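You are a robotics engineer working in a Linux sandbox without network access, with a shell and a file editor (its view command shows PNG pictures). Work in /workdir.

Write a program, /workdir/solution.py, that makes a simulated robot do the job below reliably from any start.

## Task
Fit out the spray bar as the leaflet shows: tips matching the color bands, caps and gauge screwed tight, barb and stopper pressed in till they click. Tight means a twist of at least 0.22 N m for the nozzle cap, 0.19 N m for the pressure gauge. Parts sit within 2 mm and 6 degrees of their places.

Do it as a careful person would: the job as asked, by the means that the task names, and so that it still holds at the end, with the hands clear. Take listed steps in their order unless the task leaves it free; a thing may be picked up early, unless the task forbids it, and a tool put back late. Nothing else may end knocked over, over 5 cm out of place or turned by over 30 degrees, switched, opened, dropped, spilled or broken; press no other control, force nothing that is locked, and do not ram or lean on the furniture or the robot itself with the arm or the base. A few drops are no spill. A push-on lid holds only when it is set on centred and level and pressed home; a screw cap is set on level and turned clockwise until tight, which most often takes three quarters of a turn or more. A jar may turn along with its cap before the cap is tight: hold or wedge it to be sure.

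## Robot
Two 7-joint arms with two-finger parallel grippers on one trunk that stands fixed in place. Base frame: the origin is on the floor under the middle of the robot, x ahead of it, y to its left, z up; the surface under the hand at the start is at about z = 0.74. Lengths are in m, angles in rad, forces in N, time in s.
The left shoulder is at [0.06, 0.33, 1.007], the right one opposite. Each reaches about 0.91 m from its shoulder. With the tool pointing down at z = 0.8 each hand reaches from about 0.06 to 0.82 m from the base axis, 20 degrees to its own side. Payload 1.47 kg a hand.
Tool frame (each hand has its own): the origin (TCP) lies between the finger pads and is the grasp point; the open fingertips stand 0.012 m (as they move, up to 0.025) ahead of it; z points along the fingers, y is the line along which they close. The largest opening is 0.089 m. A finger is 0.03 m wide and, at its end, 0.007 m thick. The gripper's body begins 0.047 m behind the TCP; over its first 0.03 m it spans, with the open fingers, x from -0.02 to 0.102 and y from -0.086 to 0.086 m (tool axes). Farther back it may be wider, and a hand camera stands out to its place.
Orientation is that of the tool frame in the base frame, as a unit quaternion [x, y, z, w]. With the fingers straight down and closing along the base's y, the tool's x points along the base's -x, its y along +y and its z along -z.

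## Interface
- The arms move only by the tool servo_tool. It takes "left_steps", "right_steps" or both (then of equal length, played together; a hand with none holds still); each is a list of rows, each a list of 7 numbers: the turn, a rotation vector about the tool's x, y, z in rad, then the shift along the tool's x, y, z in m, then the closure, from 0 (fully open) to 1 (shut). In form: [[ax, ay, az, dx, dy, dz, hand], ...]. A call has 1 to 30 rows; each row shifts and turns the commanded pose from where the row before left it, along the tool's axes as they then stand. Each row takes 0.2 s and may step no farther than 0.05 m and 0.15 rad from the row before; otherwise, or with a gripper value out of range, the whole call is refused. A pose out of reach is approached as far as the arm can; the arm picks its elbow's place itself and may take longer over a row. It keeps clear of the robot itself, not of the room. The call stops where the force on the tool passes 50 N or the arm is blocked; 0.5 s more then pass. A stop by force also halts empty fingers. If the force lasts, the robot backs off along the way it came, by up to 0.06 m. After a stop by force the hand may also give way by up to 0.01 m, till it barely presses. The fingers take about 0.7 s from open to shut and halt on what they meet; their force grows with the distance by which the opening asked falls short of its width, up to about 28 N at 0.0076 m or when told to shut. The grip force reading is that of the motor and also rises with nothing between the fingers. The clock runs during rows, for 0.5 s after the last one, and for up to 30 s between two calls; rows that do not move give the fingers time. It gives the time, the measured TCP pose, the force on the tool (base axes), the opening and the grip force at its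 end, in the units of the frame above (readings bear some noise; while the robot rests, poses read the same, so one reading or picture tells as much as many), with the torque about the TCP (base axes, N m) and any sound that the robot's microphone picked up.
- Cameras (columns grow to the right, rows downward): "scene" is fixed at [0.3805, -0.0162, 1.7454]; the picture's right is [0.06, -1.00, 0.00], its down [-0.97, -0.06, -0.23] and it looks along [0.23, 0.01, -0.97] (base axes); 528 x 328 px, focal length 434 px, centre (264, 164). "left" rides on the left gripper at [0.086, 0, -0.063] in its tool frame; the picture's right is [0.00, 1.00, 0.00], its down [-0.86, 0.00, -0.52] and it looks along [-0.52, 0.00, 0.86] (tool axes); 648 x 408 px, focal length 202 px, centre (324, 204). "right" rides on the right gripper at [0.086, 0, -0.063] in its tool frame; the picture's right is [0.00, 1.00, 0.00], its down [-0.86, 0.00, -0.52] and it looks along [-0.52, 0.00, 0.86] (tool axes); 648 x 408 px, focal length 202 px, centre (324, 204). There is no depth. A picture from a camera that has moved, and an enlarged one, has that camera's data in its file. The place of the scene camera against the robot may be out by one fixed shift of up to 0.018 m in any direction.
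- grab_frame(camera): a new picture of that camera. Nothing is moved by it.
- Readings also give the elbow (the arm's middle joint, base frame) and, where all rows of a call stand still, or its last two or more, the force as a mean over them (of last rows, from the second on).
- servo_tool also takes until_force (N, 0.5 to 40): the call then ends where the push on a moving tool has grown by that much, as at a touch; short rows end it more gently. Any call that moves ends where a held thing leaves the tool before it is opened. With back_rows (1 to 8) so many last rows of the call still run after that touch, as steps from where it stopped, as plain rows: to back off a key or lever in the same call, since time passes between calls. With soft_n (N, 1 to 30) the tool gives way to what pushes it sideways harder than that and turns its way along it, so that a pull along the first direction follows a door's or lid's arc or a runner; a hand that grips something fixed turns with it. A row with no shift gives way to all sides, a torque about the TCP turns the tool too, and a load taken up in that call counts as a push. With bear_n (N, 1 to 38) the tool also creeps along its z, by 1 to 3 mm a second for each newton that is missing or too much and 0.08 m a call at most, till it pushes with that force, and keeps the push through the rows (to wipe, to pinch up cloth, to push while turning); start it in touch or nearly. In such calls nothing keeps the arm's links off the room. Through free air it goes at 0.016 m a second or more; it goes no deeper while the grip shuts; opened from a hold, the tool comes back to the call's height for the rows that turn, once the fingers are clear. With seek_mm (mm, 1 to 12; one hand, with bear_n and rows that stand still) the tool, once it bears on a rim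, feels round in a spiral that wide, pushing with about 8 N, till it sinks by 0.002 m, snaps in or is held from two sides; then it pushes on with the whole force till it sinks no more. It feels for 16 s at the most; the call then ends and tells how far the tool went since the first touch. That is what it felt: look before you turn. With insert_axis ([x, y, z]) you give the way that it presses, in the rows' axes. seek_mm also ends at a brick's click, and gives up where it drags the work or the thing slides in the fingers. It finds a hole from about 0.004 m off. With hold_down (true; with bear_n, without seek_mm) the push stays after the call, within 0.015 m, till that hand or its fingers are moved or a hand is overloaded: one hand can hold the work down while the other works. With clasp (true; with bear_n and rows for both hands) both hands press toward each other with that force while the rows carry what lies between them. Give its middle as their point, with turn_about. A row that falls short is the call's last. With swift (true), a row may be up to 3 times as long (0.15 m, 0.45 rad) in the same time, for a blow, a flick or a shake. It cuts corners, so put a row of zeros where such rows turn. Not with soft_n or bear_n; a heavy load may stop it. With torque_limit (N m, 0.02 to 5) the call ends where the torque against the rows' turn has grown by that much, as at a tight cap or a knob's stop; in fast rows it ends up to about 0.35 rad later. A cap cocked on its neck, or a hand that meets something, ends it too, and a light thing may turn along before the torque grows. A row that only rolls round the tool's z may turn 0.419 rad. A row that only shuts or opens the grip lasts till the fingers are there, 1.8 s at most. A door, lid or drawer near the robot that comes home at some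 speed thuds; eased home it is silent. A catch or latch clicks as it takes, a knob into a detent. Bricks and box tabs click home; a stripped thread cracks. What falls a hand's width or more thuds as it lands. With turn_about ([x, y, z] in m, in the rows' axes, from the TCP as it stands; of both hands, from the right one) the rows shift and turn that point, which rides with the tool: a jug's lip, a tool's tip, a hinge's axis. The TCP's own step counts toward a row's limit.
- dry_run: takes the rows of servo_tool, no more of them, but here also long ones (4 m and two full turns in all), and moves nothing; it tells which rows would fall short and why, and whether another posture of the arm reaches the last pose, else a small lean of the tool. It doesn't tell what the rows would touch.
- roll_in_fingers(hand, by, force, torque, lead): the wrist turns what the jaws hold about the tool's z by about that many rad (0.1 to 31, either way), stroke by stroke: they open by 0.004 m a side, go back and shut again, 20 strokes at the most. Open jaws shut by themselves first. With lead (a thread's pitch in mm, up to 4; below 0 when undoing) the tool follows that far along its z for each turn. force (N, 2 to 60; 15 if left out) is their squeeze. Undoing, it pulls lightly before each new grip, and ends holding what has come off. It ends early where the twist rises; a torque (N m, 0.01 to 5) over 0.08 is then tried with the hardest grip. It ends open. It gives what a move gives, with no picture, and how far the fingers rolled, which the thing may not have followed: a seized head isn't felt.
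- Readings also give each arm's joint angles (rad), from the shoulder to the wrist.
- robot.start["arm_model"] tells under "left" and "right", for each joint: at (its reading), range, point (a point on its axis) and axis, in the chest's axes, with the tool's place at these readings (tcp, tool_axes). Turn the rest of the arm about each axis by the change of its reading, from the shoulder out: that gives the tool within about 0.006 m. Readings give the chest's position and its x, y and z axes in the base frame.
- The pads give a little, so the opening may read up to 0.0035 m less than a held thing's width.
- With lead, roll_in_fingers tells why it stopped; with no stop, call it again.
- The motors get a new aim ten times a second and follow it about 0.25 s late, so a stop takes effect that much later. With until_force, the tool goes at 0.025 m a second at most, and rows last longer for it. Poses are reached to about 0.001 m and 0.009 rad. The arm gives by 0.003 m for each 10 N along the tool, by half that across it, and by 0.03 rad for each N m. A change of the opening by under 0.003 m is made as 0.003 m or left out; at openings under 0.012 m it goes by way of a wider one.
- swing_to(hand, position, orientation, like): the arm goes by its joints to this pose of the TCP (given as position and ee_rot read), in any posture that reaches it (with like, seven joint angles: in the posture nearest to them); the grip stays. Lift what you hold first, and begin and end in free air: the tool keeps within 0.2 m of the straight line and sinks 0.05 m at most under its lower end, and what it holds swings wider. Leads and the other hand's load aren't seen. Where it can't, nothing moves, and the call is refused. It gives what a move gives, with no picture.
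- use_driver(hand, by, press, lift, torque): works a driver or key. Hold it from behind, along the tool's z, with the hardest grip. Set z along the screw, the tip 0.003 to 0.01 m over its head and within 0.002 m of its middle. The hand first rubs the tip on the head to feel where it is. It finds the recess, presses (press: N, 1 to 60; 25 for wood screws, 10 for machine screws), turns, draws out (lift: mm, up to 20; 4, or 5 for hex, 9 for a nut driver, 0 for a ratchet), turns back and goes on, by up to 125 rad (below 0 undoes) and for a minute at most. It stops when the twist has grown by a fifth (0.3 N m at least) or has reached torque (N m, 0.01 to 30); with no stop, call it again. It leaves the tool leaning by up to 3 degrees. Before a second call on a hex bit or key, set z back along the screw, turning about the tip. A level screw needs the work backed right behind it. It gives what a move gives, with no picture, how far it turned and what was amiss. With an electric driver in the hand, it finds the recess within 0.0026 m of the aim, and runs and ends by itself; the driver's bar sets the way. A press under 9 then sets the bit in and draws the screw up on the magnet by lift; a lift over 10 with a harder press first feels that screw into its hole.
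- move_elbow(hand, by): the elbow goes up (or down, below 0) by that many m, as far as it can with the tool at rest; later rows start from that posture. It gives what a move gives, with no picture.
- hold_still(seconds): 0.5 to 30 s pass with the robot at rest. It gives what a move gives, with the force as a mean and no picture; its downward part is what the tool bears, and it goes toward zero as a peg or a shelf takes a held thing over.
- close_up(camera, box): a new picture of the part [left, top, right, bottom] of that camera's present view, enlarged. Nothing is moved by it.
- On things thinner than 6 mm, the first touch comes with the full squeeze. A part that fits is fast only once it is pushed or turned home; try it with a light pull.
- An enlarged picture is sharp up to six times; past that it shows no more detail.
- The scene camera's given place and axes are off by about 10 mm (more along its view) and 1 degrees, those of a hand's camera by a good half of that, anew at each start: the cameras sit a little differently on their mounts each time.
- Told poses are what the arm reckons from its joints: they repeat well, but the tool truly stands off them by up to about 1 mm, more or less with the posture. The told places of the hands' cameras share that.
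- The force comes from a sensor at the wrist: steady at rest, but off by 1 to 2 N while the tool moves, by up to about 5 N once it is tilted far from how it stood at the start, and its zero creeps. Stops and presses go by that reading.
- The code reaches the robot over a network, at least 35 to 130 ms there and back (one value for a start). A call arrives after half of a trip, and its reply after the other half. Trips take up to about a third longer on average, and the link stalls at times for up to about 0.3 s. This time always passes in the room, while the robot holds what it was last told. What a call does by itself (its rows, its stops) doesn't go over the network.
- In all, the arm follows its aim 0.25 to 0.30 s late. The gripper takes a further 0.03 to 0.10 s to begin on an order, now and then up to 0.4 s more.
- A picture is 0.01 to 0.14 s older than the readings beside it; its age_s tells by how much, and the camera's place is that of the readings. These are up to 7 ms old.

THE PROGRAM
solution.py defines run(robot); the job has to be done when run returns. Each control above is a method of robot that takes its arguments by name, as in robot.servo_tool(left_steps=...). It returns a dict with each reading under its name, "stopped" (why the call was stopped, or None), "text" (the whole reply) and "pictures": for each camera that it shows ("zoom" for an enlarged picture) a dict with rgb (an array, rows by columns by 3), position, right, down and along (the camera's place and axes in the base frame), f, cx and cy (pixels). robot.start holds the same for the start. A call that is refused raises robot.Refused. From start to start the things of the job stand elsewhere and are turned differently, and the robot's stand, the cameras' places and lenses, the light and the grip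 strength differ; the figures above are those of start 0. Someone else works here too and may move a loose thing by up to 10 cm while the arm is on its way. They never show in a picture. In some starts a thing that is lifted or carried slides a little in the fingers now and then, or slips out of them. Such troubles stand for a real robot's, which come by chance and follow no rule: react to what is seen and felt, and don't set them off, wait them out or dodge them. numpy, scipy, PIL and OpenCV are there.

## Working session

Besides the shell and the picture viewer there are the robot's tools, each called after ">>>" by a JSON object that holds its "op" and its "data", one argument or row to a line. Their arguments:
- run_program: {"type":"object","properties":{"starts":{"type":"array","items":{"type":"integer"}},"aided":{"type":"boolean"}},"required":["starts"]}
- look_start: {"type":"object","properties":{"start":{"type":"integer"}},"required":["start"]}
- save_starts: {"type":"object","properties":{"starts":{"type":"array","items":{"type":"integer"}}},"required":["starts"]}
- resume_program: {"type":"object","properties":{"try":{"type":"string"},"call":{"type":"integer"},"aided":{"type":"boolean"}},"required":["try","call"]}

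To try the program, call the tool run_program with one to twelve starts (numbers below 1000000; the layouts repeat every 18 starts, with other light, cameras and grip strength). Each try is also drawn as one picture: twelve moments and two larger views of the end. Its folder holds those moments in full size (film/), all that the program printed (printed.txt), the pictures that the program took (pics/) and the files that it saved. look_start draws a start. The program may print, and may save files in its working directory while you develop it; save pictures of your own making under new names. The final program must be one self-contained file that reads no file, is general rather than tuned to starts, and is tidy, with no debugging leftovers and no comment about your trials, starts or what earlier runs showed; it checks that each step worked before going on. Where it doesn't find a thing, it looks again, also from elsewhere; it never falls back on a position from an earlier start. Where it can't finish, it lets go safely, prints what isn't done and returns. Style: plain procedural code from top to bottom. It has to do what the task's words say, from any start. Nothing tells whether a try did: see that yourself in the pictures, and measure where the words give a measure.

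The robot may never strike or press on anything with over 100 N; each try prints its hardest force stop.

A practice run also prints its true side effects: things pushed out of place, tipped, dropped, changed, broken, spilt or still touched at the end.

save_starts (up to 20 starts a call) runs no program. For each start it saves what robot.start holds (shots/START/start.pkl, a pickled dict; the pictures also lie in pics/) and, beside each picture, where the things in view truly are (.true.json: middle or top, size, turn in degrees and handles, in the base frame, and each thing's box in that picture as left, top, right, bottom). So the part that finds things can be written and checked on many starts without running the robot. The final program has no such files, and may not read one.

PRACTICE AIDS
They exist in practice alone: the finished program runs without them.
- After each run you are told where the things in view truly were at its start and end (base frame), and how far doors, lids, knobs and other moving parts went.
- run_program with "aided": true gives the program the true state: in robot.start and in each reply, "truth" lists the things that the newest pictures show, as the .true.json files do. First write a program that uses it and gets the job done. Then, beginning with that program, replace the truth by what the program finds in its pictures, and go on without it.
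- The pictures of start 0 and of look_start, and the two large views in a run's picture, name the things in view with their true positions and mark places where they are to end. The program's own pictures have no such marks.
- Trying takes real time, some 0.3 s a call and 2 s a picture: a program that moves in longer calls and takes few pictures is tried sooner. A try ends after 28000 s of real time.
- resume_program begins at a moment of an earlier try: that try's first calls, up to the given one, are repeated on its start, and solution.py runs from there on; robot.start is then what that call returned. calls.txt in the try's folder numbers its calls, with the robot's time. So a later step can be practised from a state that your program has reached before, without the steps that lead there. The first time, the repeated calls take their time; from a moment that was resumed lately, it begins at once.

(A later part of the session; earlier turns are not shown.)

```bash
cd /workdir; cat dev/src/a_base.py
```

```text
"""Fit out the spray bar: strainers, gaskets, tips, caps, gauge, then barb and stopper.

Every part is found and measured with the hand cameras.  The bar may stand beyond the reach of an
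upright tool, so the hands work leaning outward, camera on top, and hold the parts at that slant.
A tool pose is a place, a heading (where the camera side points) and a lean; the jaws close level.
Lengths are in metres and angles in radians, except where a name or a comment says mm.
"""
import cv2
import numpy as np
from scipy.ndimage import gaussian_filter1d, map_coordinates, maximum_filter1d
from scipy.optimize import linear_sum_assignment
from scipy.spatial.transform import Rotation

MM = 0.001
DEG = np.pi / 180
UP = np.array([0.0, 0.0, 1.0])
TABLE = 0.74
TRAVEL_Z = 0.91
SIDE = {"left": 1, "right": -1}
OTHER = {"left": "right", "right": "left"}
FULL_OPEN = 0.0888
CAMERA_PLACE = np.array([0.086, 0.0, -0.063])
CAMERA_AXES = np.array([[0.0, -0.856, -0.517], [1.0, 0.0, 0.0], [0.0, -0.517, 0.856]])

arms = {}       # per hand: commanded pose, jaw closure, camera calibration
world = {}      # the robot, its last readings, and what has been seen of the table


class Trouble(Exception):
    """A step did not work out; the text says how."""


# ---------------------------------------------------------------- geometry

def unit(v):
    return v / np.linalg.norm(v, axis=-1, keepdims=True)


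def level(heading):
    return np.array([np.cos(heading), np.sin(heading), 0.0])


def wrap(angle):
    return (angle + np.pi) % (2 * np.pi) - np.pi


def across(a, b):
    """Distance between two places, seen from above."""
    return float(np.hypot(a[0] - b[0], a[1] - b[1]))


def tool_axes(heading, lean):
    x = np.cos(lean) * level(heading) + np.sin(lean) * UP
    z = np.sin(lean) * level(heading) - np.cos(lean) * UP
    return np.column_stack([x, np.cross(z, x), z])


def shoulder(hand):
    return np.array([0.06, 0.33 * SIDE[hand], 1.007])


def outward(hand, place):
    """Heading from the shoulder to a place."""
    way = place - shoulder(hand)
    return float(np.arctan2(way[1], way[0]))


def fingertip(opening):
    """How far the fingertips stand ahead of the TCP; they swing on links of 55 mm."""
    return np.sqrt(0.055 ** 2 - (opening / 2 - 0.009) ** 2) - 0.0299


# ---------------------------------------------------------------- motion

def ask(control, **arguments):
    try:
        reply = getattr(world["robot"], control)(**arguments)
    except world["robot"].Refused as refusal:
        raise Trouble("%s was refused: %s" % (control, refusal)) from refusal
    if "left_position" in reply:
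        world["readings"] = reply
        world["heard"] += reply.get("heard") or ""
    return reply


def reading(hand, name):
    return np.array(world["readings"][hand + "_" + name])


def tool_pose(hand):
    return reading(hand, "position"), Rotation.from_quat(reading(hand, "ee_rot")).as_matrix()


def opening(hand):
    return float(reading(hand, "gripper_width"))


def take_stock(hand):
    """Take the measured pose as the one that the tool is aimed at."""
    arm = arms[hand]
    arm["place"], arm["axes"] = tool_pose(hand)
    x, y, z = arm["axes"].T
    heading = arm["aim"][1] + wrap(np.arctan2(y[0], -y[1]) - arm["aim"][1])
    arm["aim"] = arm["place"], heading, float(np.arctan2(x[2], -z[2]))


def leg(start, end, stride=0.035, turn=0.12):
    """Poses along a straight way between two poses, eased at both ends."""
    span = max(np.linalg.norm(end[0] - start[0]) / stride, np.hypot(end[1] - start[1], end[2] - start[2]) / turn)
    count = max(1, int(np.ceil(span)))
    pace = np.ones(count) if count < 2 else np.r_[0.5, np.ones(count - 1), 0.5]
    return [tuple(a + share * (b - a) for a, b in zip(start, end)) for share in np.cumsum(pace) / pace.sum()]


def aim(hand):
    return arms[hand]["aim"]


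def rows_for(hand, poses):
    place, axes = arms[hand]["place"], arms[hand]["axes"]
    rows = []
    for next_place, heading, lean in poses:
        next_axes = tool_axes(heading, lean)
        turn = Rotation.from_matrix(axes.T @ next_axes).as_rotvec()
        rows.append(np.r_[turn, axes.T @ (next_place - place), arms[hand]["closure"]].tolist())
        place, axes = next_place, next_axes
    return rows


def follow(hand, poses, free=True, **options):
    """Play the poses; returns why the robot stopped short, or None.

    Rows are steps from the robot's own aim, which is not told.  While the tool is free, each
    measured pose improves the estimate of it.
    """
    arm = arms[hand]
    for first in range(0, len(poses), 30):
        batch = poses[first:first + 30]
        reply = ask("servo_tool", **{hand + "_steps": rows_for(hand, batch)}, **options)
        place, axes = batch[-1][0], tool_axes(*batch[-1][1:])
        trust = free * min(1.0, 0.4 + len(batch) / 25)
        measured, measured_axes = tool_pose(hand)
        turn = Rotation.from_matrix(axes.T @ measured_axes).as_rotvec()
        arm.update(aim=batch[-1], place=place + trust * (measured - place),
                   axes=axes @ Rotation.from_rotvec(0.4 * free * turn).as_matrix())
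        if reply["stopped"]:
            take_stock(hand)
            return reply["stopped"]
    return None


def off_pose(hand):
    """Whether the tool stands clearly off its aim."""
    place, axes = tool_pose(hand)
    turn = Rotation.from_matrix(axes.T @ tool_axes(*aim(hand)[1:])).magnitude()
    return np.linalg.norm(place - aim(hand)[0]) > 5 * MM or turn > 2 * DEG


def wrist_places(hand, places, axes):
    """Where the wrist's middle is for these tool poses."""
    along = axes[..., 2]
    flange = places - 0.247 * along
    back = shoulder(hand) - flange
    return flange + 0.076 * unit(back - along * (back * along).sum(-1, keepdims=True))


def stretch(hand, places, axes):
    """Distance from shoulder to wrist; the arm is straight at 0.649."""
    return np.linalg.norm(wrist_places(hand, places, axes) - shoulder(hand), axis=-1)


def within_reach(hand, pose):
    """The pose, moved toward the shoulder or away from it till the arm is neither straight nor folded up."""
    place, heading, lean = pose
    while stretch(hand, place, tool_axes(heading, lean)) > 0.638:
        place = place - 0.003 * level(outward(hand, place))
    while stretch(hand, place, tool_axes(heading, lean)) < 0.24:
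        place = place + 0.003 * level(outward(hand, place))
    return place, heading, lean


def unwound(hand, pose):
    """The same pose with its heading counted so that the wrist is twisted least."""
    straight = outward(hand, pose[0])
    return pose[0], straight + wrap(pose[1] - straight), pose[2]


def raised(pose, by):
    return pose[0] + UP * by, pose[1], pose[2]


def orbit(pose, centre, by):
    """The pose turned about an upright line."""
    return centre + Rotation.from_rotvec(UP * by).apply(pose[0] - centre), pose[1] + by, pose[2]


def twisted(hand):
    """Whether the arm has wound itself out of its plain posture."""
    joints = reading(hand, "joint angles")
    return (np.abs(joints[[2, 4]]) > 1.3).any() or joints[5] < -0.2 or abs(reading(hand, "elbow")[1]) > 0.45


def in_steps(hand, poses):
    """The way from the present aim through some poses, in steps that the arm can take."""
    return [step for a, b in zip([aim(hand)] + poses, poses)
            for step in (leg(a, b, 0.025) if np.linalg.norm(a[0] - b[0]) > 0.04 or np.ptp([a[1:], b[1:]], 0).max() > 0.1 else [b])]


def in_reach(hand, poses, further):
    """Whether the arm, going on from its present posture, gets through the poses and then the further ones."""
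    steps = in_steps(hand, poses)
    steps = steps[::-int(np.ceil(len(steps) / (30 - len(further))))][::-1]
    reply = ask("dry_run", **{hand + "_steps": rows_for(hand, steps + list(further))})
    if "every row is in reach" not in reply["text"]:
        note("DRY", len(steps), len(further), reply["text"][:150], reading(hand, "joint angles"))
    return "every row is in reach" in reply["text"]


def go_along(hand, poses):
    """Move through poses in free air; returns whether the tool has reached the last."""
    stopped = follow(hand, in_steps(hand, poses))
    if stopped:
        raise Trouble("the %s arm stopped on its way: %s" % (hand, stopped))
    arrived = not off_pose(hand)
    if not arrived:
        note("SHORT", (tool_pose(hand)[0] - aim(hand)[0]) / MM, reading(hand, "joint angles"))
        take_stock(hand)
    return arrived


def high_way(hand, end):
    """Poses straight up and then across, above everything."""
    top = raised(aim(hand), max(0, TRAVEL_Z - aim(hand)[0][2]))
    return [top] + [within_reach(hand, step) for step in leg(top, end, 0.03, 0.095)[:-1]] + [end]


def gate(hand, pose):
    """A pose near the given one that is high and open enough for the arm to swing by its joints."""
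    place, heading, lean = pose
    farther = 0.35 * max(0, np.sin(lean) - 0.5)
    x, y, _ = shoulder(hand) + level(outward(hand, place)) * (np.clip(across(place, shoulder(hand)), 0.42, 0.54) + farther)
    return within_reach(hand, (np.array([x, np.clip(y, -0.38, 0.38), max(1.0 - farther / 3, place[2])]), heading, max(0, lean)))


def swing(hand, pose):
    """Swing the arm into its plain posture, elbow up, at that pose; returns whether it found a way."""
    place, heading, lean = pose
    bearing = outward(hand, place)
    plain = [-SIDE[hand] * bearing, 0.1, 0.0, 1.8, 0.0, 1.0, SIDE[hand] * (heading - bearing)]
    try:
        ask("swing_to", hand=hand, position=place.tolist(), like=plain,
            orientation=Rotation.from_matrix(tool_axes(heading, lean)).as_quat().tolist())
    except Trouble as refusal:
        note("REFUSED", str(refusal)[:40], reading(hand, "joint angles"))
        return False
    arms[hand]["aim"] = pose
    take_stock(hand)
    return True


def swing_toward(hand, pose):
    """Rise and swing over to the neighbourhood of a pose; a badly wound arm goes by way of other poses."""
    place, heading, lean = aim(hand)
    others = [(np.array([x, y * SIDE[hand], z]), 0.0, 10 * DEG)
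              for x, y, z in ((0.58, 0.3, 1.03), (0.58, 0.05, 1.03), (0.45, 0.2, 1.12), (0.62, 0.2, 1.12))]
    for turn in ((heading, lean), (outward(hand, place), 50 * DEG), (heading, 30 * DEG), (heading, 0.0)):
        go_along(hand, high_way(hand, gate(hand, (place, *turn))))
        note("gate", np.degrees(turn), reading(hand, "joint angles")) if twisted(hand) else None
        if swing(hand, gate(hand, pose)):
            return
        if any(swing(hand, other) for other in [aim(hand)] + others):
            swing(hand, gate(hand, pose))
            return


def travel(hand, pose, further=()):
    """Go to a pose or to the place over it, in a posture from which the further poses are in reach as well."""
    end = unwound(hand, raised(pose, max(0, TRAVEL_Z - pose[0][2])))
    for attempt in range(3):
        if attempt or twisted(hand) or across(aim(hand)[0], end[0]) > 0.2 or not in_reach(hand, high_way(hand, end), further):
            swing_toward(hand, end)
        if go_along(hand, high_way(hand, end)):
            return
    raise Trouble("the %s arm does not reach its pose" % hand)


def creep(hand, place, force=5.0, slow=4 * MM):
    """Move straight to a place, the last bit slowly, and stop at a touch; returns whether one came."""
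    start, (_, heading, lean) = arms[hand]["place"], aim(hand)
    length = np.linalg.norm(place - start) + 1e-9
    way, fast = (place - start) / length, max(0, length - slow)
    marks = np.r_[np.linspace(0, fast, int(np.ceil(fast / (5 * MM))) + 1)[1:],
                  np.linspace(fast, length, int(np.ceil((length - fast) / MM)) + 1)[1:]]
    stopped = follow(hand, [(start + way * mark, heading, lean) for mark in marks], free=force < 6, until_force=force)
    if stopped and "force" not in stopped:
        raise Trouble("the %s arm stopped on its way: %s" % (hand, stopped))
    if stopped:
        reached = start + way * ((tool_pose(hand)[0] - start) @ way)
        arms[hand].update(place=reached, axes=tool_axes(heading, lean), aim=(reached, heading, lean))
    return bool(stopped)


def move_upright(hand, height, force=5.0, slow=4 * MM):
    return creep(hand, np.r_[aim(hand)[0][:2], height], force, slow)


def press(hand, force, seconds, **options):
    """Press straight down with that force and ease off again; returns the height reached under the load."""
    heading, lean = aim(hand)[1:]
    heights = []
    for push, time, ways in ((force, seconds, options), (2.0, 0.8 + force / 30, {"soft_n": 3.0})):
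        rows = [[0.0] * 6 + [arms[hand]["closure"]]] * round(time / 0.2)
        before = world["readings"]["clock"]
        reply = ask("servo_tool", **{hand + "_steps": rows}, bear_n=push, insert_axis=(-tool_pose(hand)[1][2]).tolist(), **ways)
        heights.append(tool_pose(hand)[0][2])
        note("bear", push, ways, round(reply["clock"] - before, 1), (tool_pose(hand)[0] - aim(hand)[0]) / MM, reading(hand, "wrist_force"), opening(hand) / MM, reply.get("heard") or "", (reply["stopped"] or "")[:90])
    take_stock(hand)
    arms[hand]["aim"] = aim(hand)[0], heading, lean
    return heights[0]


def glide(hand, *poses, stride=0.01):
    """Move through some poses in free air."""
    stopped = follow(hand, [step for a, b in zip((aim(hand),) + poses, poses) for step in leg(a, b, stride)])
    if stopped:
        raise Trouble("the %s arm stopped on its way: %s" % (hand, stopped))


def settle(hand, pose, within=0.4 * MM, tries=4):
    """Go to a pose close by, and nudge the tool till it reads that near it."""
    place, heading, lean = pose
    for attempt in range(tries):
        nudge = 0.25 * DEG * np.array([np.cos(2.4 * attempt), np.sin(2.4 * attempt)]) * (attempt > 0)
        glide(hand, (place, heading + nudge[0], lean + nudge[1]))
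        miss = place - tool_pose(hand)[0]
        if np.hypot(*miss[:2]) < within * (1 + attempt / tries) and abs(miss[2]) < 2.5 * within:
            return
    if off_pose(hand):
        raise Trouble("the %s arm does not reach its pose" % hand)


def set_jaws(hand, gap):
    """Open or shut the jaws to that gap; returns the opening reached."""
    arms[hand]["closure"] = float(np.clip(1 - gap / FULL_OPEN, 0, 1))
    ask("servo_tool", **{hand + "_steps": [[0.0] * 6 + [arms[hand]["closure"]]]})
    return opening(hand)


def park(hand):
    travel(hand, (np.array([0.42, 0.50 * SIDE[hand], 1.0]), 20 * DEG * SIDE[hand], 10 * DEG))


# ---------------------------------------------------------------- pictures

def take_view(hand, box):
    """An enlarged picture from a hand camera, with the camera's calibrated pose."""
    picture = ask("close_up", camera=hand, box=[int(round(side)) for side in box])["pictures"]["zoom"]
    place, axes = tool_pose(hand)
    arm = arms[hand]
    return {"rgb": picture["rgb"].astype(np.float32), "f": picture["f"],
            "centre": np.array([picture["cx"], picture["cy"]]), "hand": hand,
            "eye": place + axes @ arm["eye"], "axes": axes @ arm["eye_axes"],
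            "tool": (place, axes), "opening": opening(hand)}


def project(view, points):
    local = (points - view["eye"]) @ view["axes"]
    return view["centre"] + view["f"] * local[..., :2] / local[..., 2:]


def on_plane(view, pixels, height):
    """Where the sight lines through these pixels meet a level plane."""
    flat = (np.asarray(pixels, float) - view["centre"]) / view["f"]
    rays = np.concatenate([flat, np.ones_like(flat[..., :1])], -1) @ view["axes"].T
    return view["eye"] + rays * (height - view["eye"][2]) / np.minimum(rays[..., 2:], -1e-3)


def view_of(hand, point, zoom):
    """A picture enlarged around a point of the room."""
    place, axes = tool_pose(hand)
    lens = arms[hand]["lens"]
    local = ((point - place) @ axes - arms[hand]["eye"]) @ arms[hand]["eye_axes"]
    half = lens["size"] / 2 / zoom
    middle = np.clip(lens["centre"] + lens["f"] * local[:2] / local[2], half, lens["size"] - half)
    return take_view(hand, np.r_[middle - half, middle + half])


def sample(image, pixels):
    return map_coordinates(image, [pixels[..., 1] - 0.5, pixels[..., 0] - 0.5], order=1, mode="nearest")


def in_picture(view, pixels, border):
    return ((pixels > border) & (pixels < np.array(view["rgb"].shape[1::-1]) - border)).all(-1)


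def find_edges(image, pixels, normals, reach):
    """Along each normal, the offset and the steepness of the image's steepest fall."""
    offsets = np.arange(-reach - 3, reach + 3.01, 0.5)
    profiles = sample(image, pixels[:, None] + offsets[:, None] * normals[:, None])
    fall = -2 * gaussian_filter1d(profiles, 2.0, axis=1, order=1)[:, 5:-5]
    best = fall[:, 1:-1].argmax(1) + 1
    before, peak, after = (fall[np.arange(len(best)), best + k] for k in (-1, 0, 1))
    fine = np.clip(0.5 * (before - after) / np.minimum(before - 2 * peak + after, -1e-9), -1, 1)
    return offsets[5:-5][best] + 0.5 * fine, peak * ((peak >= before) & (peak >= after))


def edge_equations(view, image, points, normals, pivot, reach, least):
    """How a shift and a turn about the pivot move an outline toward the picture's edges.

    Returns one row of six factors (pixels per metre and per radian) and one miss in pixels for
    each outline point that has an edge within reach.
    """
    pixels = project(view, points)
    misses, steepness = find_edges(image, pixels, normals, reach)
    local = (points - view["eye"]) @ view["axes"]
    pull = np.column_stack([normals, -(normals * local[:, :2]).sum(1) / local[:, 2]])
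    pull = (pull * view["f"] / local[:, 2:]) @ view["axes"].T
    good = (steepness > least) & in_picture(view, pixels, 4)
    return np.column_stack([pull, np.cross(points - pivot, pull)])[good], misses[good]


def robust_step(rows, misses, prior_rows, prior_misses, scale):
    """Least squares that lets stray edges go; the prior rows come in units of their spread."""
    step = np.zeros(rows.shape[1])
    for spread in (4 * scale, 2 * scale, scale, scale, scale):
        weights = 1 / (1 + ((misses - rows @ step) / spread) ** 2)
        step = np.linalg.solve((rows.T * weights) @ rows + prior_rows.T @ prior_rows,
                               (rows.T * weights) @ misses + prior_rows.T @ prior_misses)
    return step


# ---------------------------------------------------------------- camera calibration

def finger_outline(view):
    """Points on the finger edges that a hand's camera sees, and their normals in the picture."""
    face, tip = view["opening"] / 2, fingertip(view["opening"])
    lines = []
    for side in (-1, 1):
        lines += [((x, side * face, tip - 0.75 * MM), (1, 0, 0), (0, -side, 0))
                  for x in np.linspace(-10, 10, 14) * MM]
        lines += [((-14.7 * MM, side * face, tip - back), (0, 0, 1), (0, -side, 0))
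                  for back in np.linspace(5, 32, 18) * MM]
        lines += [((14.8 * MM, side * (face + out), tip - 0.9 * MM), (0, 1, 0), (0, 0, 1))
                  for out in np.linspace(2.5, 5.2, 6) * MM]
        lines += [((15.7 * MM, side * (face + 6.8 * MM), tip - back), (0, 0, 1), (0, side, 0))
                  for back in np.linspace(5, 18, 12) * MM if face > 30 * MM]
    points, tangents, outwards = (np.array(column, float) for column in zip(*lines))
    pixels = project(view, points)
    along = project(view, points + 0.1 * MM * tangents) - pixels
    normals = unit(np.column_stack([along[:, 1], -along[:, 0]]))
    side = np.sign(((project(view, points + 0.1 * MM * outwards) - pixels) * normals).sum(1))
    return points, normals * side[:, None]


def calibrate(hand):
    """Find how the camera sits on the hand from its view of the hand's own fingers."""
    views = []
    for gap, boxes in ((0.02, [(243, 204, 405, 306)]), (FULL_OPEN, [(170, 220, 332, 322), (316, 220, 478, 322)])):
        set_jaws(hand, gap)
        views += [take_view(hand, box) for box in boxes]
    eye, axes = CAMERA_PLACE, unit(CAMERA_AXES.T).T
    pivot = np.array([0.0, 0.0, 0.015])
    for reach in (70, 50, 30, 16, 8, 4, 3, 3):
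        found = []
        for view in views:
            view = dict(view, eye=eye, axes=axes)
            darkness = -view["rgb"][..., 2] / np.percentile(view["rgb"][..., 2], 75)
            found.append(edge_equations(view, darkness, *finger_outline(view), pivot, reach, 0.06))
        rows, misses = (np.concatenate(column) for column in zip(*found))
        steady = np.diag([1 / 0.01] * 3 + [1 / (0.1 * DEG if reach > 20 else 2 * DEG)] * 3) * max(1, reach / 4)
        step = robust_step(rows, misses, steady, np.zeros(6), max(0.4, reach / 12))
        back = Rotation.from_rotvec(-step[3:]).as_matrix()
        eye, axes = pivot + back @ (eye - pivot - step[:3]), back @ axes
    arms[hand].update(eye=eye, eye_axes=axes)
    return np.sum(np.abs(misses) < 1.5) > 100
```

```bash
cd /workdir; sed -n 1,300p dev/src/b_vision.py
```

```text
# ---------------------------------------------------------------- shapes and colours

RING = np.array([level(turn) for turn in np.linspace(0, 2 * np.pi, 36, endpoint=False)])


def drum(bottom, top, radius, top_radius=None):
    """Corner points of a round piece; sizes in mm."""
    return np.r_[RING * radius + UP * bottom, RING * (top_radius or radius) + UP * top] * MM


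def block(xs, ys, zs):
    """Corner points of a box; limits in mm."""
    return np.array([(x, y, z) for x in xs for y in ys for z in zs]) * MM


# Limits on (log red/green, log blue/green, log brightness), each taken against the table's:
# three weights, the least sum, and the sum's margin in a plain case.
COLOURS = {
    "yellow": [(0, -1, 0, 0.21, 0.35), (-1, -1, 0, 0.09, 0.15), (1, 0, 0, -0.12, 0.15)],
    "wood": [(0, -1, 0, 0.3, 0.25), (1, 0, 0, 0.12, 0.12)],
    "orange": [(1, 0.3, 0, 0.33, 0.2), (0, -1, 0, 0.27, 0.2), (1, 1, 0, -0.12, 0.15)],
    "red": [(1, 0, 0, 0.45, 0.45), (0, 1, 0, -0.33, 0.12), (1, -2, 0, 0.3, 0.3)],
    "green": [(-1, -1, 0, 0.45, 0.45), (-1, 0, 0, 0.1, 0.2)],
    "blue": [(-1, 1, 0, 0.28, 0.28), (0, 1, 0, 0.1, 0.15)],
    "purple": [(1, 1, 0, 0.4, 0.4), (0, 1, 0, 0.15, 0.15), (1, 0, 0, 0.1, 0.15)],
    "black": [(0.7, -0.7, -1, 0.28, 0.25), (1, 0, 0, -0.04, 0.06), (-1, 0, 0, -0.4, 0.1), (0, 1, 0, -0.35, 0.1)],
    "metal": [(1, -1, 0.3, 0.08, 0.25)],
    "paper": [(0, 0.4, 1, 0.05, 0.2), (0, 1, 0, -0.45, 0.1), (1, -1, 0, 0.12, 0.08)],
    "white": [(1.2, -1.2, 1, 0.28, 0.3), (0, 1, 0, -0.5, 0.1), (1, -1, 0, 0.08, 0.08), (-1, 0, 0, -0.45, 0.1)],
}

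# Per kind: its colour, the pieces in that colour, its other pieces, and the tilts at which it rests,
# the usual one first.  Heights count from the end that goes in first.
TIP = [drum(0, 4, 9.2), drum(4, 18, 6.5), drum(18, 20, 6.5, 4.5)]
KINDS = {
    "strainer": ("yellow", [drum(23.8, 26.5, 9.15), drum(0, 2.45, 4.6, 6.2)], [drum(2.45, 23.8, 6.15)], (0, 83, 180)),
    "gasket": ("orange", [drum(0, 4, 9.15)], [], (0, 36)),
    "green tip": ("green", TIP, [], (0, 101, 180)),
    "yellow tip": ("yellow", TIP, [], (0, 101, 180)),
    "blue tip": ("blue", TIP, [], (0, 101, 180)),
    "red tip": ("red", TIP, [], (0, 101, 180)),
    "cap": ("black", [drum(0, 17, 16.6)], [], (0, 180, 90)),
    "gauge": ("white", [drum(43, 44.5, 24.3), drum(21.5, 22, 24)], [drum(22.5, 44, 24.9), drum(12, 22.5, 7.9), drum(0, 12, 5.8)], (0, 90, 50, 180)),
    "barb": ("white", [drum(0.4, 34, 7.9), drum(14, 26, 13)] + [drum(low, low + 8, 9.2, 7.6) for low in (34, 42, 50)], [], (97, 0)),
    "stopper": ("purple", [drum(0, 12.5, 5.9), drum(12.5, 26.5, 11.8), drum(26.5, 28, 11.8, 10.3)], [], (90, 65, 0, 180)),
    "peg rack": ("wood", [block((-16, 16), (-97.5, 97.5), (0, 6))], [], (0,)),
    "strainer rack": ("wood", [block((-16.5, 16.5), (-100, 100), (0, 12))], [], (0,)),
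    "fitting rack": ("wood", [block((-20, 20), (-82.5, 82.5), (0, 15))], [], (0,)),
    "nozzle": ("bore", [drum(-1, -1, 9.55)], [], ()),
    "inlet": ("bore", [drum(-1.2, -1.2, 8.2)], [], ()),
    "gauge port": ("bore", [drum(-1.2, -1.2, 6.85)], [], ()),
    "flush port": ("bore", [drum(-1.2, -1.2, 6.2)], [], ()),
}
HOLES = {"gasket": drum(0, 4, 4.7)}
LOOSE, RACKS = tuple(KINDS)[:10], tuple(KINDS)[10:13]
PEG_PLACES = (-0.075, -0.025, 0.025, 0.075)
PEG = [drum(6, 15, 7), drum(15, 19, 4)]
BANDS = ("green", "yellow", "blue", "red")

# The bar's ports: kind, place along the bar and height of the rim over the table, in mm.
PORTS = [("inlet", 220, 61), ("gauge port", 150, 61), ("nozzle", 75, 80), ("nozzle", 0, 80), ("nozzle", -75, 80),
         ("nozzle", -150, 80), ("flush port", -215, 61)]
STANDS = (-112.5, 112.5)
BAR = ([block((-13, 13), (-246, 246), (13, 33)), block((-9, 9), (-246, 246), (33, 39))]
       + [block((-44, 44), (y - 11, y + 11), (0, 9)) for y in STANDS]
       + [block((-19, 19), (y - 9, y + 9), (9, 49)) for y in STANDS]
       + [drum(9, 13, 6) + np.array([x, y, 0]) * MM for x in (-32, 32) for y in STANDS]
       + [block((-17, 17), (y - 17, y + 17), (9, 43)) for _, y, _ in PORTS]
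       + [drum(43, rim, 13.3) + np.array([0, y, 0]) * MM for _, y, rim in PORTS])


def placed(thing, pieces):
    return [thing["foot"] + piece @ thing["axes"].T for piece in pieces]


def solid(thing):
    return placed(thing, KINDS[thing["kind"]][1] + KINDS[thing["kind"]][2])


def radius_of(kind):
    return max(piece[:, 0].max() for piece in KINDS[kind][1] + KINDS[kind][2])


def middle(thing):
    points = np.concatenate(solid(thing))
    heights = (points - thing["foot"]) @ thing["axes"][:, 2]
    return thing["foot"] + thing["axes"][:, 2] * (heights.min() + heights.max()) / 2


def resting(kind, tilt, heading, floor):
    """A thing of that kind over the origin, tilted toward the heading and touching the floor."""
    thing = {"kind": kind, "foot": np.zeros(3), "axes": Rotation.from_euler("yz", [tilt, heading]).as_matrix()}
    thing["foot"] = UP * (floor - np.concatenate(solid(thing))[:, 2].min())
    return thing


def gripper_pieces(gap):
    """The gripper's boxes in the tool frame; the two finger plates come first."""
    face, tip = gap / 2 / MM, fingertip(gap) / MM
    fingers = [((-15.5, 15.5), (0, 7), (-42, -0.5)), ((-9, 9), (7, 12.5), (-42, -6)), ((-16, 16), (0, 20), (-75, -40)),
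               ((-8, 8), (15, 38), (-80, -48)), ((-8, 8), (15, min(58, 88 - face)), (-90, -60))]
    return ([block(xs, side * (face + np.array(ys)), tip + np.array(zs)) for xs, ys, zs in fingers for side in (-1, 1)]
            + [block((-20, 22), (-52, 52), (-77, -47)), block((-29, 29), (-52, 52), (-100, -77)),
               block((-38, 38), (-52, 52), (-160, -100)), block((-58, -33), (-16, 16), (-118, -83)),
               block((22, 112), (-16, 16), (-100, -57)), block((-50, 50), (-50, 50), (-300, -160))])


def chroma(rgb):
    logs = np.log(rgb + 6)
    return np.stack([logs[..., 0] - logs[..., 1], logs[..., 2] - logs[..., 1]], -1)


def tones(view):
    """Hue and brightness of each pixel against the table's."""
    if "tones" not in view:
        glare = (view["rgb"][..., :2].min(2) > 252) * np.clip((240 - view["rgb"][..., 2]) / 20, 0, 1)
        rgb = cv2.GaussianBlur(view["rgb"] + glare[..., None] * np.float32([64, 64, 0]), (0, 0), 0.6)
        hue, light = chroma(rgb), np.log(rgb + 6).mean(2)
        table = arms[view["hand"]]["table"]
        for width in (0.12, 0.06):
            bare = (np.abs(hue - table).max(2) < width) & (light > 3.7)
            table = np.median(hue[bare], 0) if bare.mean() > 0.03 else table
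        usual = np.median(light[bare]) if bare.any() else np.median(light)
        bare = (bare & (np.abs(light - usual) < 0.35)).astype(np.float32)
        lit, share = (cv2.blur(cv2.blur(image, (91, 91)), (91, 91)) for image in (bare * (light - usual), bare))
        view["tones"] = np.dstack([hue - table, light - usual - lit / (share + 0.05)]).astype(np.float32)
    return view["tones"]


def likeness(view, colour):
    """How well each pixel matches a colour: about 1 where it does, below 0 where it doesn't."""
    if colour not in view:
        limits = np.array(COLOURS[colour], np.float32)
        view[colour] = ((tones(view) @ limits[:, :3].T - limits[:, 3]) / limits[:, 4]).min(2)
    return view[colour]


def contrast(view, colour):
    """An image in which things of that colour stand out with true edges."""
    if (colour,) not in view:
        view[colour,] = tones(view) @ np.float32(COLOURS[colour][0][:3]) / COLOURS[colour][0][4]
    return view[colour,]


def covered(view, pieces):
    """The pixels that these pieces take up."""
    mask = np.zeros(view["rgb"].shape[:2], np.uint8)
    for piece in pieces:
        if ((piece - view["eye"]) @ view["axes"][:, 2]).min() > 0.01:
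            cv2.fillConvexPoly(mask, cv2.convexHull(project(view, piece).astype(np.int32)), 1)
    return mask > 0


def own_fingers(view):
    if "fingers" not in view:
        place, axes = view["tool"]
        mask = covered(view, placed({"foot": place, "axes": axes}, gripper_pieces(view["opening"])[:10]))
        view["fingers"] = cv2.dilate(mask.astype(np.uint8), np.ones((7, 7), np.uint8)) > 0
    return view["fingers"]


def pixels_per_mm(view, point):
    return view["f"] * MM / ((point - view["eye"]) @ view["axes"][:, 2])


# ---------------------------------------------------------------- fitting shapes to pictures

def outline(view, pieces, plain=()):
    """Points on the outline of some convex pieces, and the outline's normals in the picture.

    The plain pieces have no outline of their own; they only hide what lies behind them.
    """
    hulls, points, normals, owners = [], [], [], []
    for number, piece in enumerate(list(pieces) + list(plain)):
        corners = cv2.convexHull(project(view, piece).astype(np.float32), returnPoints=False)[:, 0]
        loop = piece[np.r_[corners, corners[0]]]
        flat = project(view, loop)
        sides = np.diff(flat, axis=0)
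        facing = unit(np.column_stack([sides[:, 1], -sides[:, 0]]) + 1e-12)
        way = np.r_[0, np.cumsum(np.linalg.norm(sides, axis=1))]
        stops = np.arange(0.5, way[-1], max(1.0, way[-1] / 150, pixels_per_mm(view, piece[0])))
        hulls.append((facing, (facing * flat[:-1]).sum(1), np.linalg.norm(piece.mean(0) - view["eye"])))
        points.append(np.column_stack([np.interp(stops, way, column) for column in loop.T]))
        normals.append(facing[np.searchsorted(way, stops) - 1])
        owners.append(np.full(len(stops), number))
    points, normals, owners = np.concatenate(points), np.concatenate(normals), np.concatenate(owners)
    beside, depths = project(view, points) + normals, np.array([hull[2] for hull in hulls])[owners]
    free = (owners < len(pieces)) & in_picture(view, beside, 3) & (sample(own_fingers(view), beside) == 0)
    for number, (facing, limits, depth) in enumerate(hulls):
        if number < len(pieces):
            free &= (owners == number) | ((beside @ facing.T - limits).max(1) > 0)
        else:
            free &= (depths < depth) | (((beside - 4 * normals) @ facing.T - limits).max(1) > 0)
    return points[free], normals[free]


def on_its_side(thing):
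    return abs(thing["axes"][2, 2]) < 0.75


def aspect(view, thing):
    """The colour by which a thing is told, the pieces that show in it, and those that only hide them.

    A cap on its head shows its dark hollow.  A gauge shows its dial or its back; on its side it shows
    its stem and the middle of its case, whose polished flanks mirror the table.
    """
    colour, (shown, plain) = KINDS[thing["kind"]][0], (placed(thing, pieces) for pieces in KINDS[thing["kind"]][1:3])
    if thing["kind"] == "cap" and thing["axes"][2, 2] < -0.9:
        return colour, placed(thing, [drum(0, 0, 14)]), []
    if thing["kind"] != "gauge":
        return colour, shown, plain
    if on_its_side(thing):
        return "metal", placed(thing, [drum(22.5, 44, 22.5)]) + plain[1:], []
    return colour, [min(shown, key=lambda face: np.linalg.norm(face.mean(0) - view["eye"]))], plain


def outline_of(view, thing):
    """A thing's outline, with that of any hole through it."""
    points, normals = outline(view, *aspect(view, thing)[1:])
    rims = placed(thing, np.split(HOLES[thing["kind"]], 2)) if thing["kind"] in HOLES else []
    for rim, other in zip(rims, rims[::-1]):
        pixels, beyond = project(view, rim), project(view, other)
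        shown = np.array([inside(pixel, beyond) > 0 for pixel in pixels]) & (sample(own_fingers(view), pixels) == 0)
        points, normals = np.r_[points, rim[shown]], np.r_[normals, unit(pixels.mean(0) - pixels[shown])]
    return points, normals


def passes_for_a_cap(view, cap):
    """Whether a lying cap has sharper edges than a shadow, and a standing one shows a hollow only when on its head."""
    if on_its_side(cap):
        points, normals = outline_of(view, cap)
        return np.median(find_edges(contrast(view, "black"), project(view, points), normals, 3.0)[1]) > 0.28
    top = cap["foot"] + UP * max(0, 17 * MM * cap["axes"][2, 2])
    light = sample(tones(view)[..., 2], project(view, top + RING[:, None] * np.linspace(9.5, 14.5, 11)[:, None] * MM))
    return (np.median(np.ptp(light, axis=1)) > 0.35) == (cap["axes"][2, 2] < 0)


def fit(view, thing, freedom, reaches):
    """Move a thing till its outline lies on the picture's edges, and note from 0 to 1 how well it does.

    Each row of freedom is a shift and a turn by which the thing may well be off; reaches are in mm.
    """
    colour = aspect(view, thing)[0]
    image, thing, freedom = contrast(view, colour), dict(thing), np.array(freedom)
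    total, stiff = np.zeros(len(freedom)), 3 * np.eye(len(freedom))
    on_its_mesh = thing["kind"] == "strainer" and on_its_side(thing)
    for reach in reaches:
        pivot = np.concatenate(aspect(view, thing)[1]).mean(0)
        scale = pixels_per_mm(view, pivot)
        edges = outline(view, solid(thing)) if on_its_mesh else outline_of(view, thing)
        rows, misses = edge_equations(view, image, *edges, pivot, max(1.5, reach * scale), 0.05)
        step = robust_step(rows @ freedom.T, misses, stiff, -stiff @ total, max(0.5, reach * scale / 5))
        total += step
        move = step @ freedom
        turn = Rotation.from_rotvec(move[3:]).as_matrix()
        thing.update(foot=pivot + move[:3] + turn @ (thing["foot"] - pivot), axes=turn @ thing["axes"])
    points, normals = outline_of(view, thing)
    if len(points) < 12:
        return dict(thing, match=0.0)
    pixels = project(view, points)
    misses, steepness = find_edges(image, pixels, normals, max(2.0, 1.5 * scale))
    filled = sample(likeness(view, colour), pixels - max(1.5, scale) * normals) > 0
    return dict(thing, match=float(np.mean(filled * (steepness > 0.06) / (1 + (misses / max(1.0, 0.7 * scale)) ** 2))))


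def shift(way, size):
    return np.r_[np.array(way) * size, 0, 0, 0]


def twist(way, size):
    return np.r_[0, 0, 0, np.array(way) * size]


ON_A_FLOOR = [shift((1, 0, 0), 0.02), shift((0, 1, 0), 0.02), twist(UP, 0.7)]


def pegs():
    return [{"foot": rack["foot"] + rack["axes"][:, 1] * along, "axes": rack["axes"]}
            for rack in world["racks"] if rack["kind"] == "peg rack" for along in PEG_PLACES]


def floor_at(place):
    """Height of the table or rack under a place."""
    for rack in world["racks"]:
        size = KINDS[rack["kind"]][1][0].max(0)
        if (np.abs((place - rack["foot"]) @ rack["axes"])[:2] < size[:2]).all():
            return TABLE + size[2]
    return TABLE


def ways_to_rest(view, kind, pixel, heading):
    """The poses in which a thing of that kind could show at this pixel, the usual ones first."""
    spot = on_plane(view, pixel, TABLE + 0.012)
    floor = TABLE if kind in RACKS else floor_at(spot)
    if kind == "gasket":
        peg = min(pegs(), key=lambda peg: across(peg["foot"], spot), default=None)
        away = across(peg["foot"], spot) if peg else 1.0
        poses = [(0, 0, TABLE + 0.015)] * (away < 0.007) + [(0, 0, floor)] * (away > 0.0135)
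```

```bash
cd /workdir; sed -n 300,541p dev/src/b_vision.py
```

```text
        poses = [(0, 0, TABLE + 0.015)] * (away < 0.007) + [(0, 0, floor)] * (away > 0.0135)
        if 0.007 <= away < 0.0165:
            poses.append((36 * DEG, np.arctan2(*(spot - peg["foot"])[1::-1]), floor))
        groups = [poses]
    elif kind in RACKS:
        groups = [[(0, heading + np.pi / 2, floor)]]
    else:
        turns = 2 if kind == "barb" else 8
        groups = [[(tilt * DEG, heading + 2 * np.pi * turn / turns, floor) for turn in range(turns if tilt % 180 else 1)]
                  for tilt in KINDS[kind][3]]
    for group in groups:
        things = [resting(kind, *pose) for pose in group]
        for thing in things:
            thing["foot"] = thing["foot"] + spot * (1, 1, 0)
            centre = aspect(view, thing)[1][0].mean(0) if KINDS[kind][2] else middle(thing)
            thing["foot"] = thing["foot"] + on_plane(view, pixel, centre[2]) - centre
        yield things


def blobs(view, mask, least, most):
    """Middle pixel and heading of the long side for each patch whose area, in square mm, is in range."""
    count, labels, stats, centres = cv2.connectedComponentsWithStats(mask.astype(np.uint8))
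    for label in range(1, count):
        spot = on_plane(view, centres[label], TABLE)
        area = stats[label, cv2.CC_STAT_AREA] / pixels_per_mm(view, spot) ** 2
        if least < area < most and 0.27 < spot[0] < 0.98 and abs(spot[1]) < 0.62:
            ground = on_plane(view, np.argwhere(labels == label)[::3, ::-1], TABLE)[:, :2]
            long_side = np.linalg.eigh(np.cov(ground.T))[1][:, 1]
            yield centres[label] + 0.5, np.arctan2(long_side[1], long_side[0])


def cores(view, mask, radius):
    """What stays of a mask's patches, their holes filled, when that many mm are pared off."""
    filled = np.zeros(mask.shape, np.uint8)
    cv2.drawContours(filled, cv2.findContours(mask.astype(np.uint8), cv2.RETR_EXTERNAL, cv2.CHAIN_APPROX_SIMPLE)[0], -1, 1, -1)
    scale = pixels_per_mm(view, on_plane(view, np.array(mask.shape[::-1]) / 2, TABLE))
    return cv2.distanceTransform(filled, cv2.DIST_L2, 5) > radius * scale


def find(view, kind, hidden):
    """The poses in which things of a kind would explain what the view shows outside the hidden pixels."""
    colour, pieces = KINDS[kind][:2]
    mask = (likeness(view, colour) > 0) & ~hidden
    if kind in RACKS:
        spots = list(blobs(view, cores(view, mask, 3), 3000, 10000))
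    else:
        pare = {"cap": 11, "gauge": 8, "barb": 3, "gasket": 0, "strainer": 1}.get(kind, 2)
        spots = list(blobs(view, cores(view, mask, pare), 15, 2500 if colour in ("white", "black") else 900))
    if kind == "cap" and view["eye"][2] < TABLE + 0.27:
        spots += blobs(view, cores(view, mask, 7), 15, 400)
    if kind == "gauge":
        spots += blobs(view, cores(view, (likeness(view, "metal") > 0.4) & ~hidden, 8), 100, 1500)
    found = []
    for pixel, heading in spots:
        for rank, things in enumerate(ways_to_rest(view, kind, pixel, heading)):
            tries = [fit(view, thing, ON_A_FLOOR, (7, 4, 2, 1.2)) for thing in things]
            tries = [thing for thing in tries if thing["match"] > 0.3 and (kind != "cap" or passes_for_a_cap(view, thing))]
            for thing in sorted(tries, key=lambda thing: -thing["match"])[:2]:
                if in_picture(view, project(view, np.concatenate(placed(thing, pieces))), 2).all():
                    sight = unit(view["eye"] - thing["foot"])[2] * pixels_per_mm(view, thing["foot"]) ** 0.25
                    found.append(dict(thing, rank=rank, worth=thing["match"] * sight, view=view, pixel=pixel))
            if any(thing["match"] > 0.8 for thing in tries):
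                break
    return found


def inside(point, points):
    """How far a point lies inside the hull of some points in the plane."""
    return cv2.pointPolygonTest(cv2.convexHull(points.astype(np.float32)), (point[0], point[1]), True)


def overlap(thing, other):
    """Whether a thing's middle lies on or right beside another thing, seen from above."""
    return inside(middle(thing), np.concatenate(solid(other))[:, :2]) > -0.65 * radius_of(thing["kind"])


def best_of(things):
    """The things whose place on the table and in the picture no better seen one takes."""
    kept = []
    for thing in sorted(things, key=lambda thing: -thing["worth"]):
        view, pixel = thing.pop("view"), thing.pop("pixel")
        if not any(overlap(thing, other) or inside(pixel, project(view, np.concatenate(solid(other)))) > 0 for other in kept):
            kept.append(thing)
    return kept


# ---------------------------------------------------------------- what stands on the table

GRID = np.stack(np.meshgrid(np.arange(0.3, 1.0, 0.002), np.arange(-0.62, 0.62, 0.002), [0.0], indexing="ij"), -1)[:, :, 0]


def from_above(view, image, height):
    """An image laid out on the grid, and the cells that the view holds."""
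    pixels = project(view, GRID + UP * height)
    return sample(image, pixels), in_picture(view, pixels, 2)


def leaflet_pixels(view):
    """The pixels of any wide sheet of paper."""
    paper = cv2.morphologyEx((likeness(view, "paper") > 0).astype(np.uint8), cv2.MORPH_CLOSE, np.ones((5, 5), np.uint8))
    mask = np.zeros(paper.shape, np.uint8)
    for contour in cv2.findContours(paper, cv2.RETR_EXTERNAL, cv2.CHAIN_APPROX_SIMPLE)[0]:
        ground = on_plane(view, contour[:, 0], TABLE)
        if cv2.contourArea(ground[:, :2].astype(np.float32)) > 0.006 and ground[:, 0].mean() > 0.75 > 1.3 * abs(ground[:, 1].mean()):
            cv2.fillConvexPoly(mask, cv2.convexHull(contour), 1)
    return mask > 0


def find_leaflet(views):
    """Slabs that step back and up over the leaning leaflet."""
    hides, shows = np.zeros((2,) + GRID.shape[:2], bool)
    for view in views:
        paper, seen = from_above(view, leaflet_pixels(view).astype(np.float32), TABLE)
        hides |= seen & (paper > 0.5)
        shows |= seen & (paper < 0.5) & (from_above(view, np.abs(tones(view)[..., :2]).max(2), TABLE)[0] < 0.07)
    cells = GRID[cv2.morphologyEx((hides & ~shows).astype(np.uint8), cv2.MORPH_OPEN, np.ones((3, 3), np.uint8)) > 0]
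    if not len(cells):
        return []
    rim = cells[cv2.convexHull(cells[:, :2].astype(np.float32), returnPoints=False)[:, 0]]
    return [np.r_[rim + (0.014 * step, 0, TABLE + 0.045 * step), rim + (0.014 * step, 0, TABLE + 0.045 * (step + 1))]
            for step in range(7)]


def find_racks(views):
    """The wooden racks; the one for the gaskets has pegs where the other has dark holes."""
    racks = []
    for view in views:
        for rack in [rack for kind in RACKS for rack in find(view, kind, leaflet_pixels(view))]:
            spots = [drum(10, 10, 4) + np.array([0, along, 0]) for along in PEG_PLACES]
            top, holes = (np.median(tones(view)[covered(view, placed(rack, pieces)), 2]) for pieces in (KINDS[rack["kind"]][1], spots))
            holed = holes < top - 0.55
            racks.append(rack if rack["kind"] == "fitting rack" else dict(rack, kind="strainer rack" if holed else "peg rack"))
    racks = best_of(racks)
    return [rack for number, rack in enumerate(racks) if rack["kind"] not in [other["kind"] for other in racks[:number]]]


def band_colours(views, bar):
    """How much of each band colour shows around the neck of each nozzle."""
    shares = np.zeros((4, len(BANDS)))
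    for view in views:
        for row, (_, along, _) in enumerate(PORTS[2:6]):
            neck = covered(view, placed(bar, [drum(43, 55, 17) + np.array([0, along, 0]) * MM]))
            shares[row] += [(likeness(view, colour)[neck] > 0).sum() for colour in BANDS]
    return shares


def fit_bar(views, bar):
    """The bar shifted to where its bores show darkest within their rims, with that score."""
    shifts = np.array([(x, y, 0) for x in range(-18, 19, 2) for y in range(-8, 9, 2)]) * MM
    scores = np.zeros(len(shifts))
    for view in views:
        for kind, along, rim in PORTS:
            centre = bar["foot"] + (bar["axes"][:, 1] * along + UP * rim) * MM
            if in_picture(view, project(view, centre), 30):
                for sign, radius in ((1, 11.5), (-1, radius_of(kind) / MM - 2)):
                    pixels = project(view, centre + shifts[:, None] + RING[::2] * radius * MM)
                    scores += sign * np.clip(sample(tones(view)[..., 2], pixels), -0.8, 0).mean(1)
    return dict(bar, foot=bar["foot"] + shifts[scores.argmax()], score=scores.max())


def find_stands(views):
    """The bar's middle and turn, by the red feet of its two stands; None if they don't show."""
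    layers = [from_above(view, ((likeness(view, "red") > 0) & ~leaflet_pixels(view)).astype(np.float32), TABLE + 0.008)
              for view in views]
    red = sum(layer * seen for layer, seen in layers) / np.maximum(1, sum(seen for _, seen in layers))
    offsets = np.moveaxis(np.mgrid[-70:71, -70:71] * 2.0, 0, -1)
    tries = []
    for turn in np.arange(-90, 90, 3) * DEG:
        x, y = np.abs(offsets @ level(turn)[:2]), np.abs(np.abs(offsets @ level(turn + np.pi / 2)[:2]) - STANDS[1])
        feet, around = (20 < x) & (x < 44) & (y < 11), (20 < x) & (x < 52) & (y < 19)
        score = cv2.filter2D(red.astype(np.float32), -1, (1.5 * feet - 0.5 * around) / feet.sum(), borderType=cv2.BORDER_CONSTANT)
        tries.append((score.max(), turn, GRID[np.unravel_index(score.argmax(), score.shape)] + UP * TABLE))
    score, turn, foot = max(tries, key=lambda entry: entry[0])
    return (foot, turn) if score > 0.2 else None


def find_ports(views, foot, turn):
    """The bar the right way round, and its ports with the colours of their bands; None if these don't show."""
    ends = [max((fit_bar(views, {"foot": foot, "axes": Rotation.from_euler("z", turn + half + off * DEG).as_matrix()})
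                 for off in np.arange(-4, 4.1, 0.5)), key=lambda bar: bar["score"]) for half in (0, np.pi)]
    for bar in sorted(ends, key=lambda bar: -bar["score"]):
        shares = band_colours(views, bar)
        rows, colours = linear_sum_assignment(np.sqrt(shares), maximize=True)
        if shares[rows, colours].min() > 25:
            bands = [None, None] + [BANDS[colour] for colour in colours] + [None]
            return bar, [{"kind": kind, "band": band, "axes": bar["axes"], "holds": [], "turned": 0.0,
                          "foot": bar["foot"] + (bar["axes"][:, 1] * along + UP * rim) * MM}
                         for band, (kind, along, rim) in zip(bands, PORTS)]
    return None


def steps():
    """The kinds of part with their ports, in the leaflet's order."""
    inlet, gauge_port, *nozzles, flush_port = world["ports"]
    return ([("strainer", port) for port in nozzles] + [("gasket", port) for port in nozzles]
            + [(port["band"] + " tip", port) for port in nozzles] + [("cap", port) for port in nozzles]
            + [("gauge", gauge_port), ("barb", inlet), ("stopper", flush_port)])


def is_fitted(kind, port):
    return any(part["kind"] == kind for part in port["holds"])


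def missing(kind):
    """How many parts of that kind are still to be fitted."""
    return sum(1 for other, port in steps() if other == kind and not is_fitted(kind, port))


def fitted_pieces():
    """The bar with all that has been fitted to it."""
    return placed(world["bar"], BAR) + [piece for port in world["ports"] for part in port["holds"] for piece in solid(part)]


def out_of_sight(view):
    """The pixels in which no loose part can show."""
    if "hidden" not in view:
        paper = leaflet_pixels(view) & (covered(view, world["leaflet"]) if world["leaflet"] else True)
        hidden = own_fingers(view) | paper | covered(view, world["leaflet"][:1] + fitted_pieces())
        view["hidden"] = cv2.dilate(hidden.astype(np.uint8), np.ones((3, 3), np.uint8)) > 0
    return view["hidden"]


def in_plain_sight(view, part):
    pixels = project(view, np.concatenate(solid(part)))
    return in_picture(view, pixels, 8).all() and sample(out_of_sight(view), pixels).mean() < 0.25


def find_parts(views):
    """The loose parts that some views show; each is judged by all the views that have it in plain sight."""
    nearby = [shift((1, 0, 0), 0.002), shift((0, 1, 0), 0.002), twist(UP, 0.05)]
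    parts = []
    for view in views:
        wood = cv2.dilate(covered(view, [solid(rack)[0] for rack in world["racks"]]).astype(np.uint8), np.ones((5, 5), np.uint8)) > 0
        wood &= tones(view)[..., 1] < -0.25
        for kind in filter(missing, LOOSE):
            for part in find(view, kind, out_of_sight(view) | (wood & (KINDS[kind][0] in ("yellow", "white")))):
                matches = [fit(other, part, nearby, (2.5, 1.2))["match"] for other in views
                           if other is not view and in_plain_sight(other, part)]
                agreed = (part["match"] + sum(matches) + 0.2) / (len(matches) + 1.4) - 0.08 * part["rank"] ** 0.5
                if agreed > 0.33:
                    parts.append(dict(part, agreed=agreed, worth=agreed + 0.1 * part["worth"] + 6 * radius_of(kind)))
    return best_of(parts)
```

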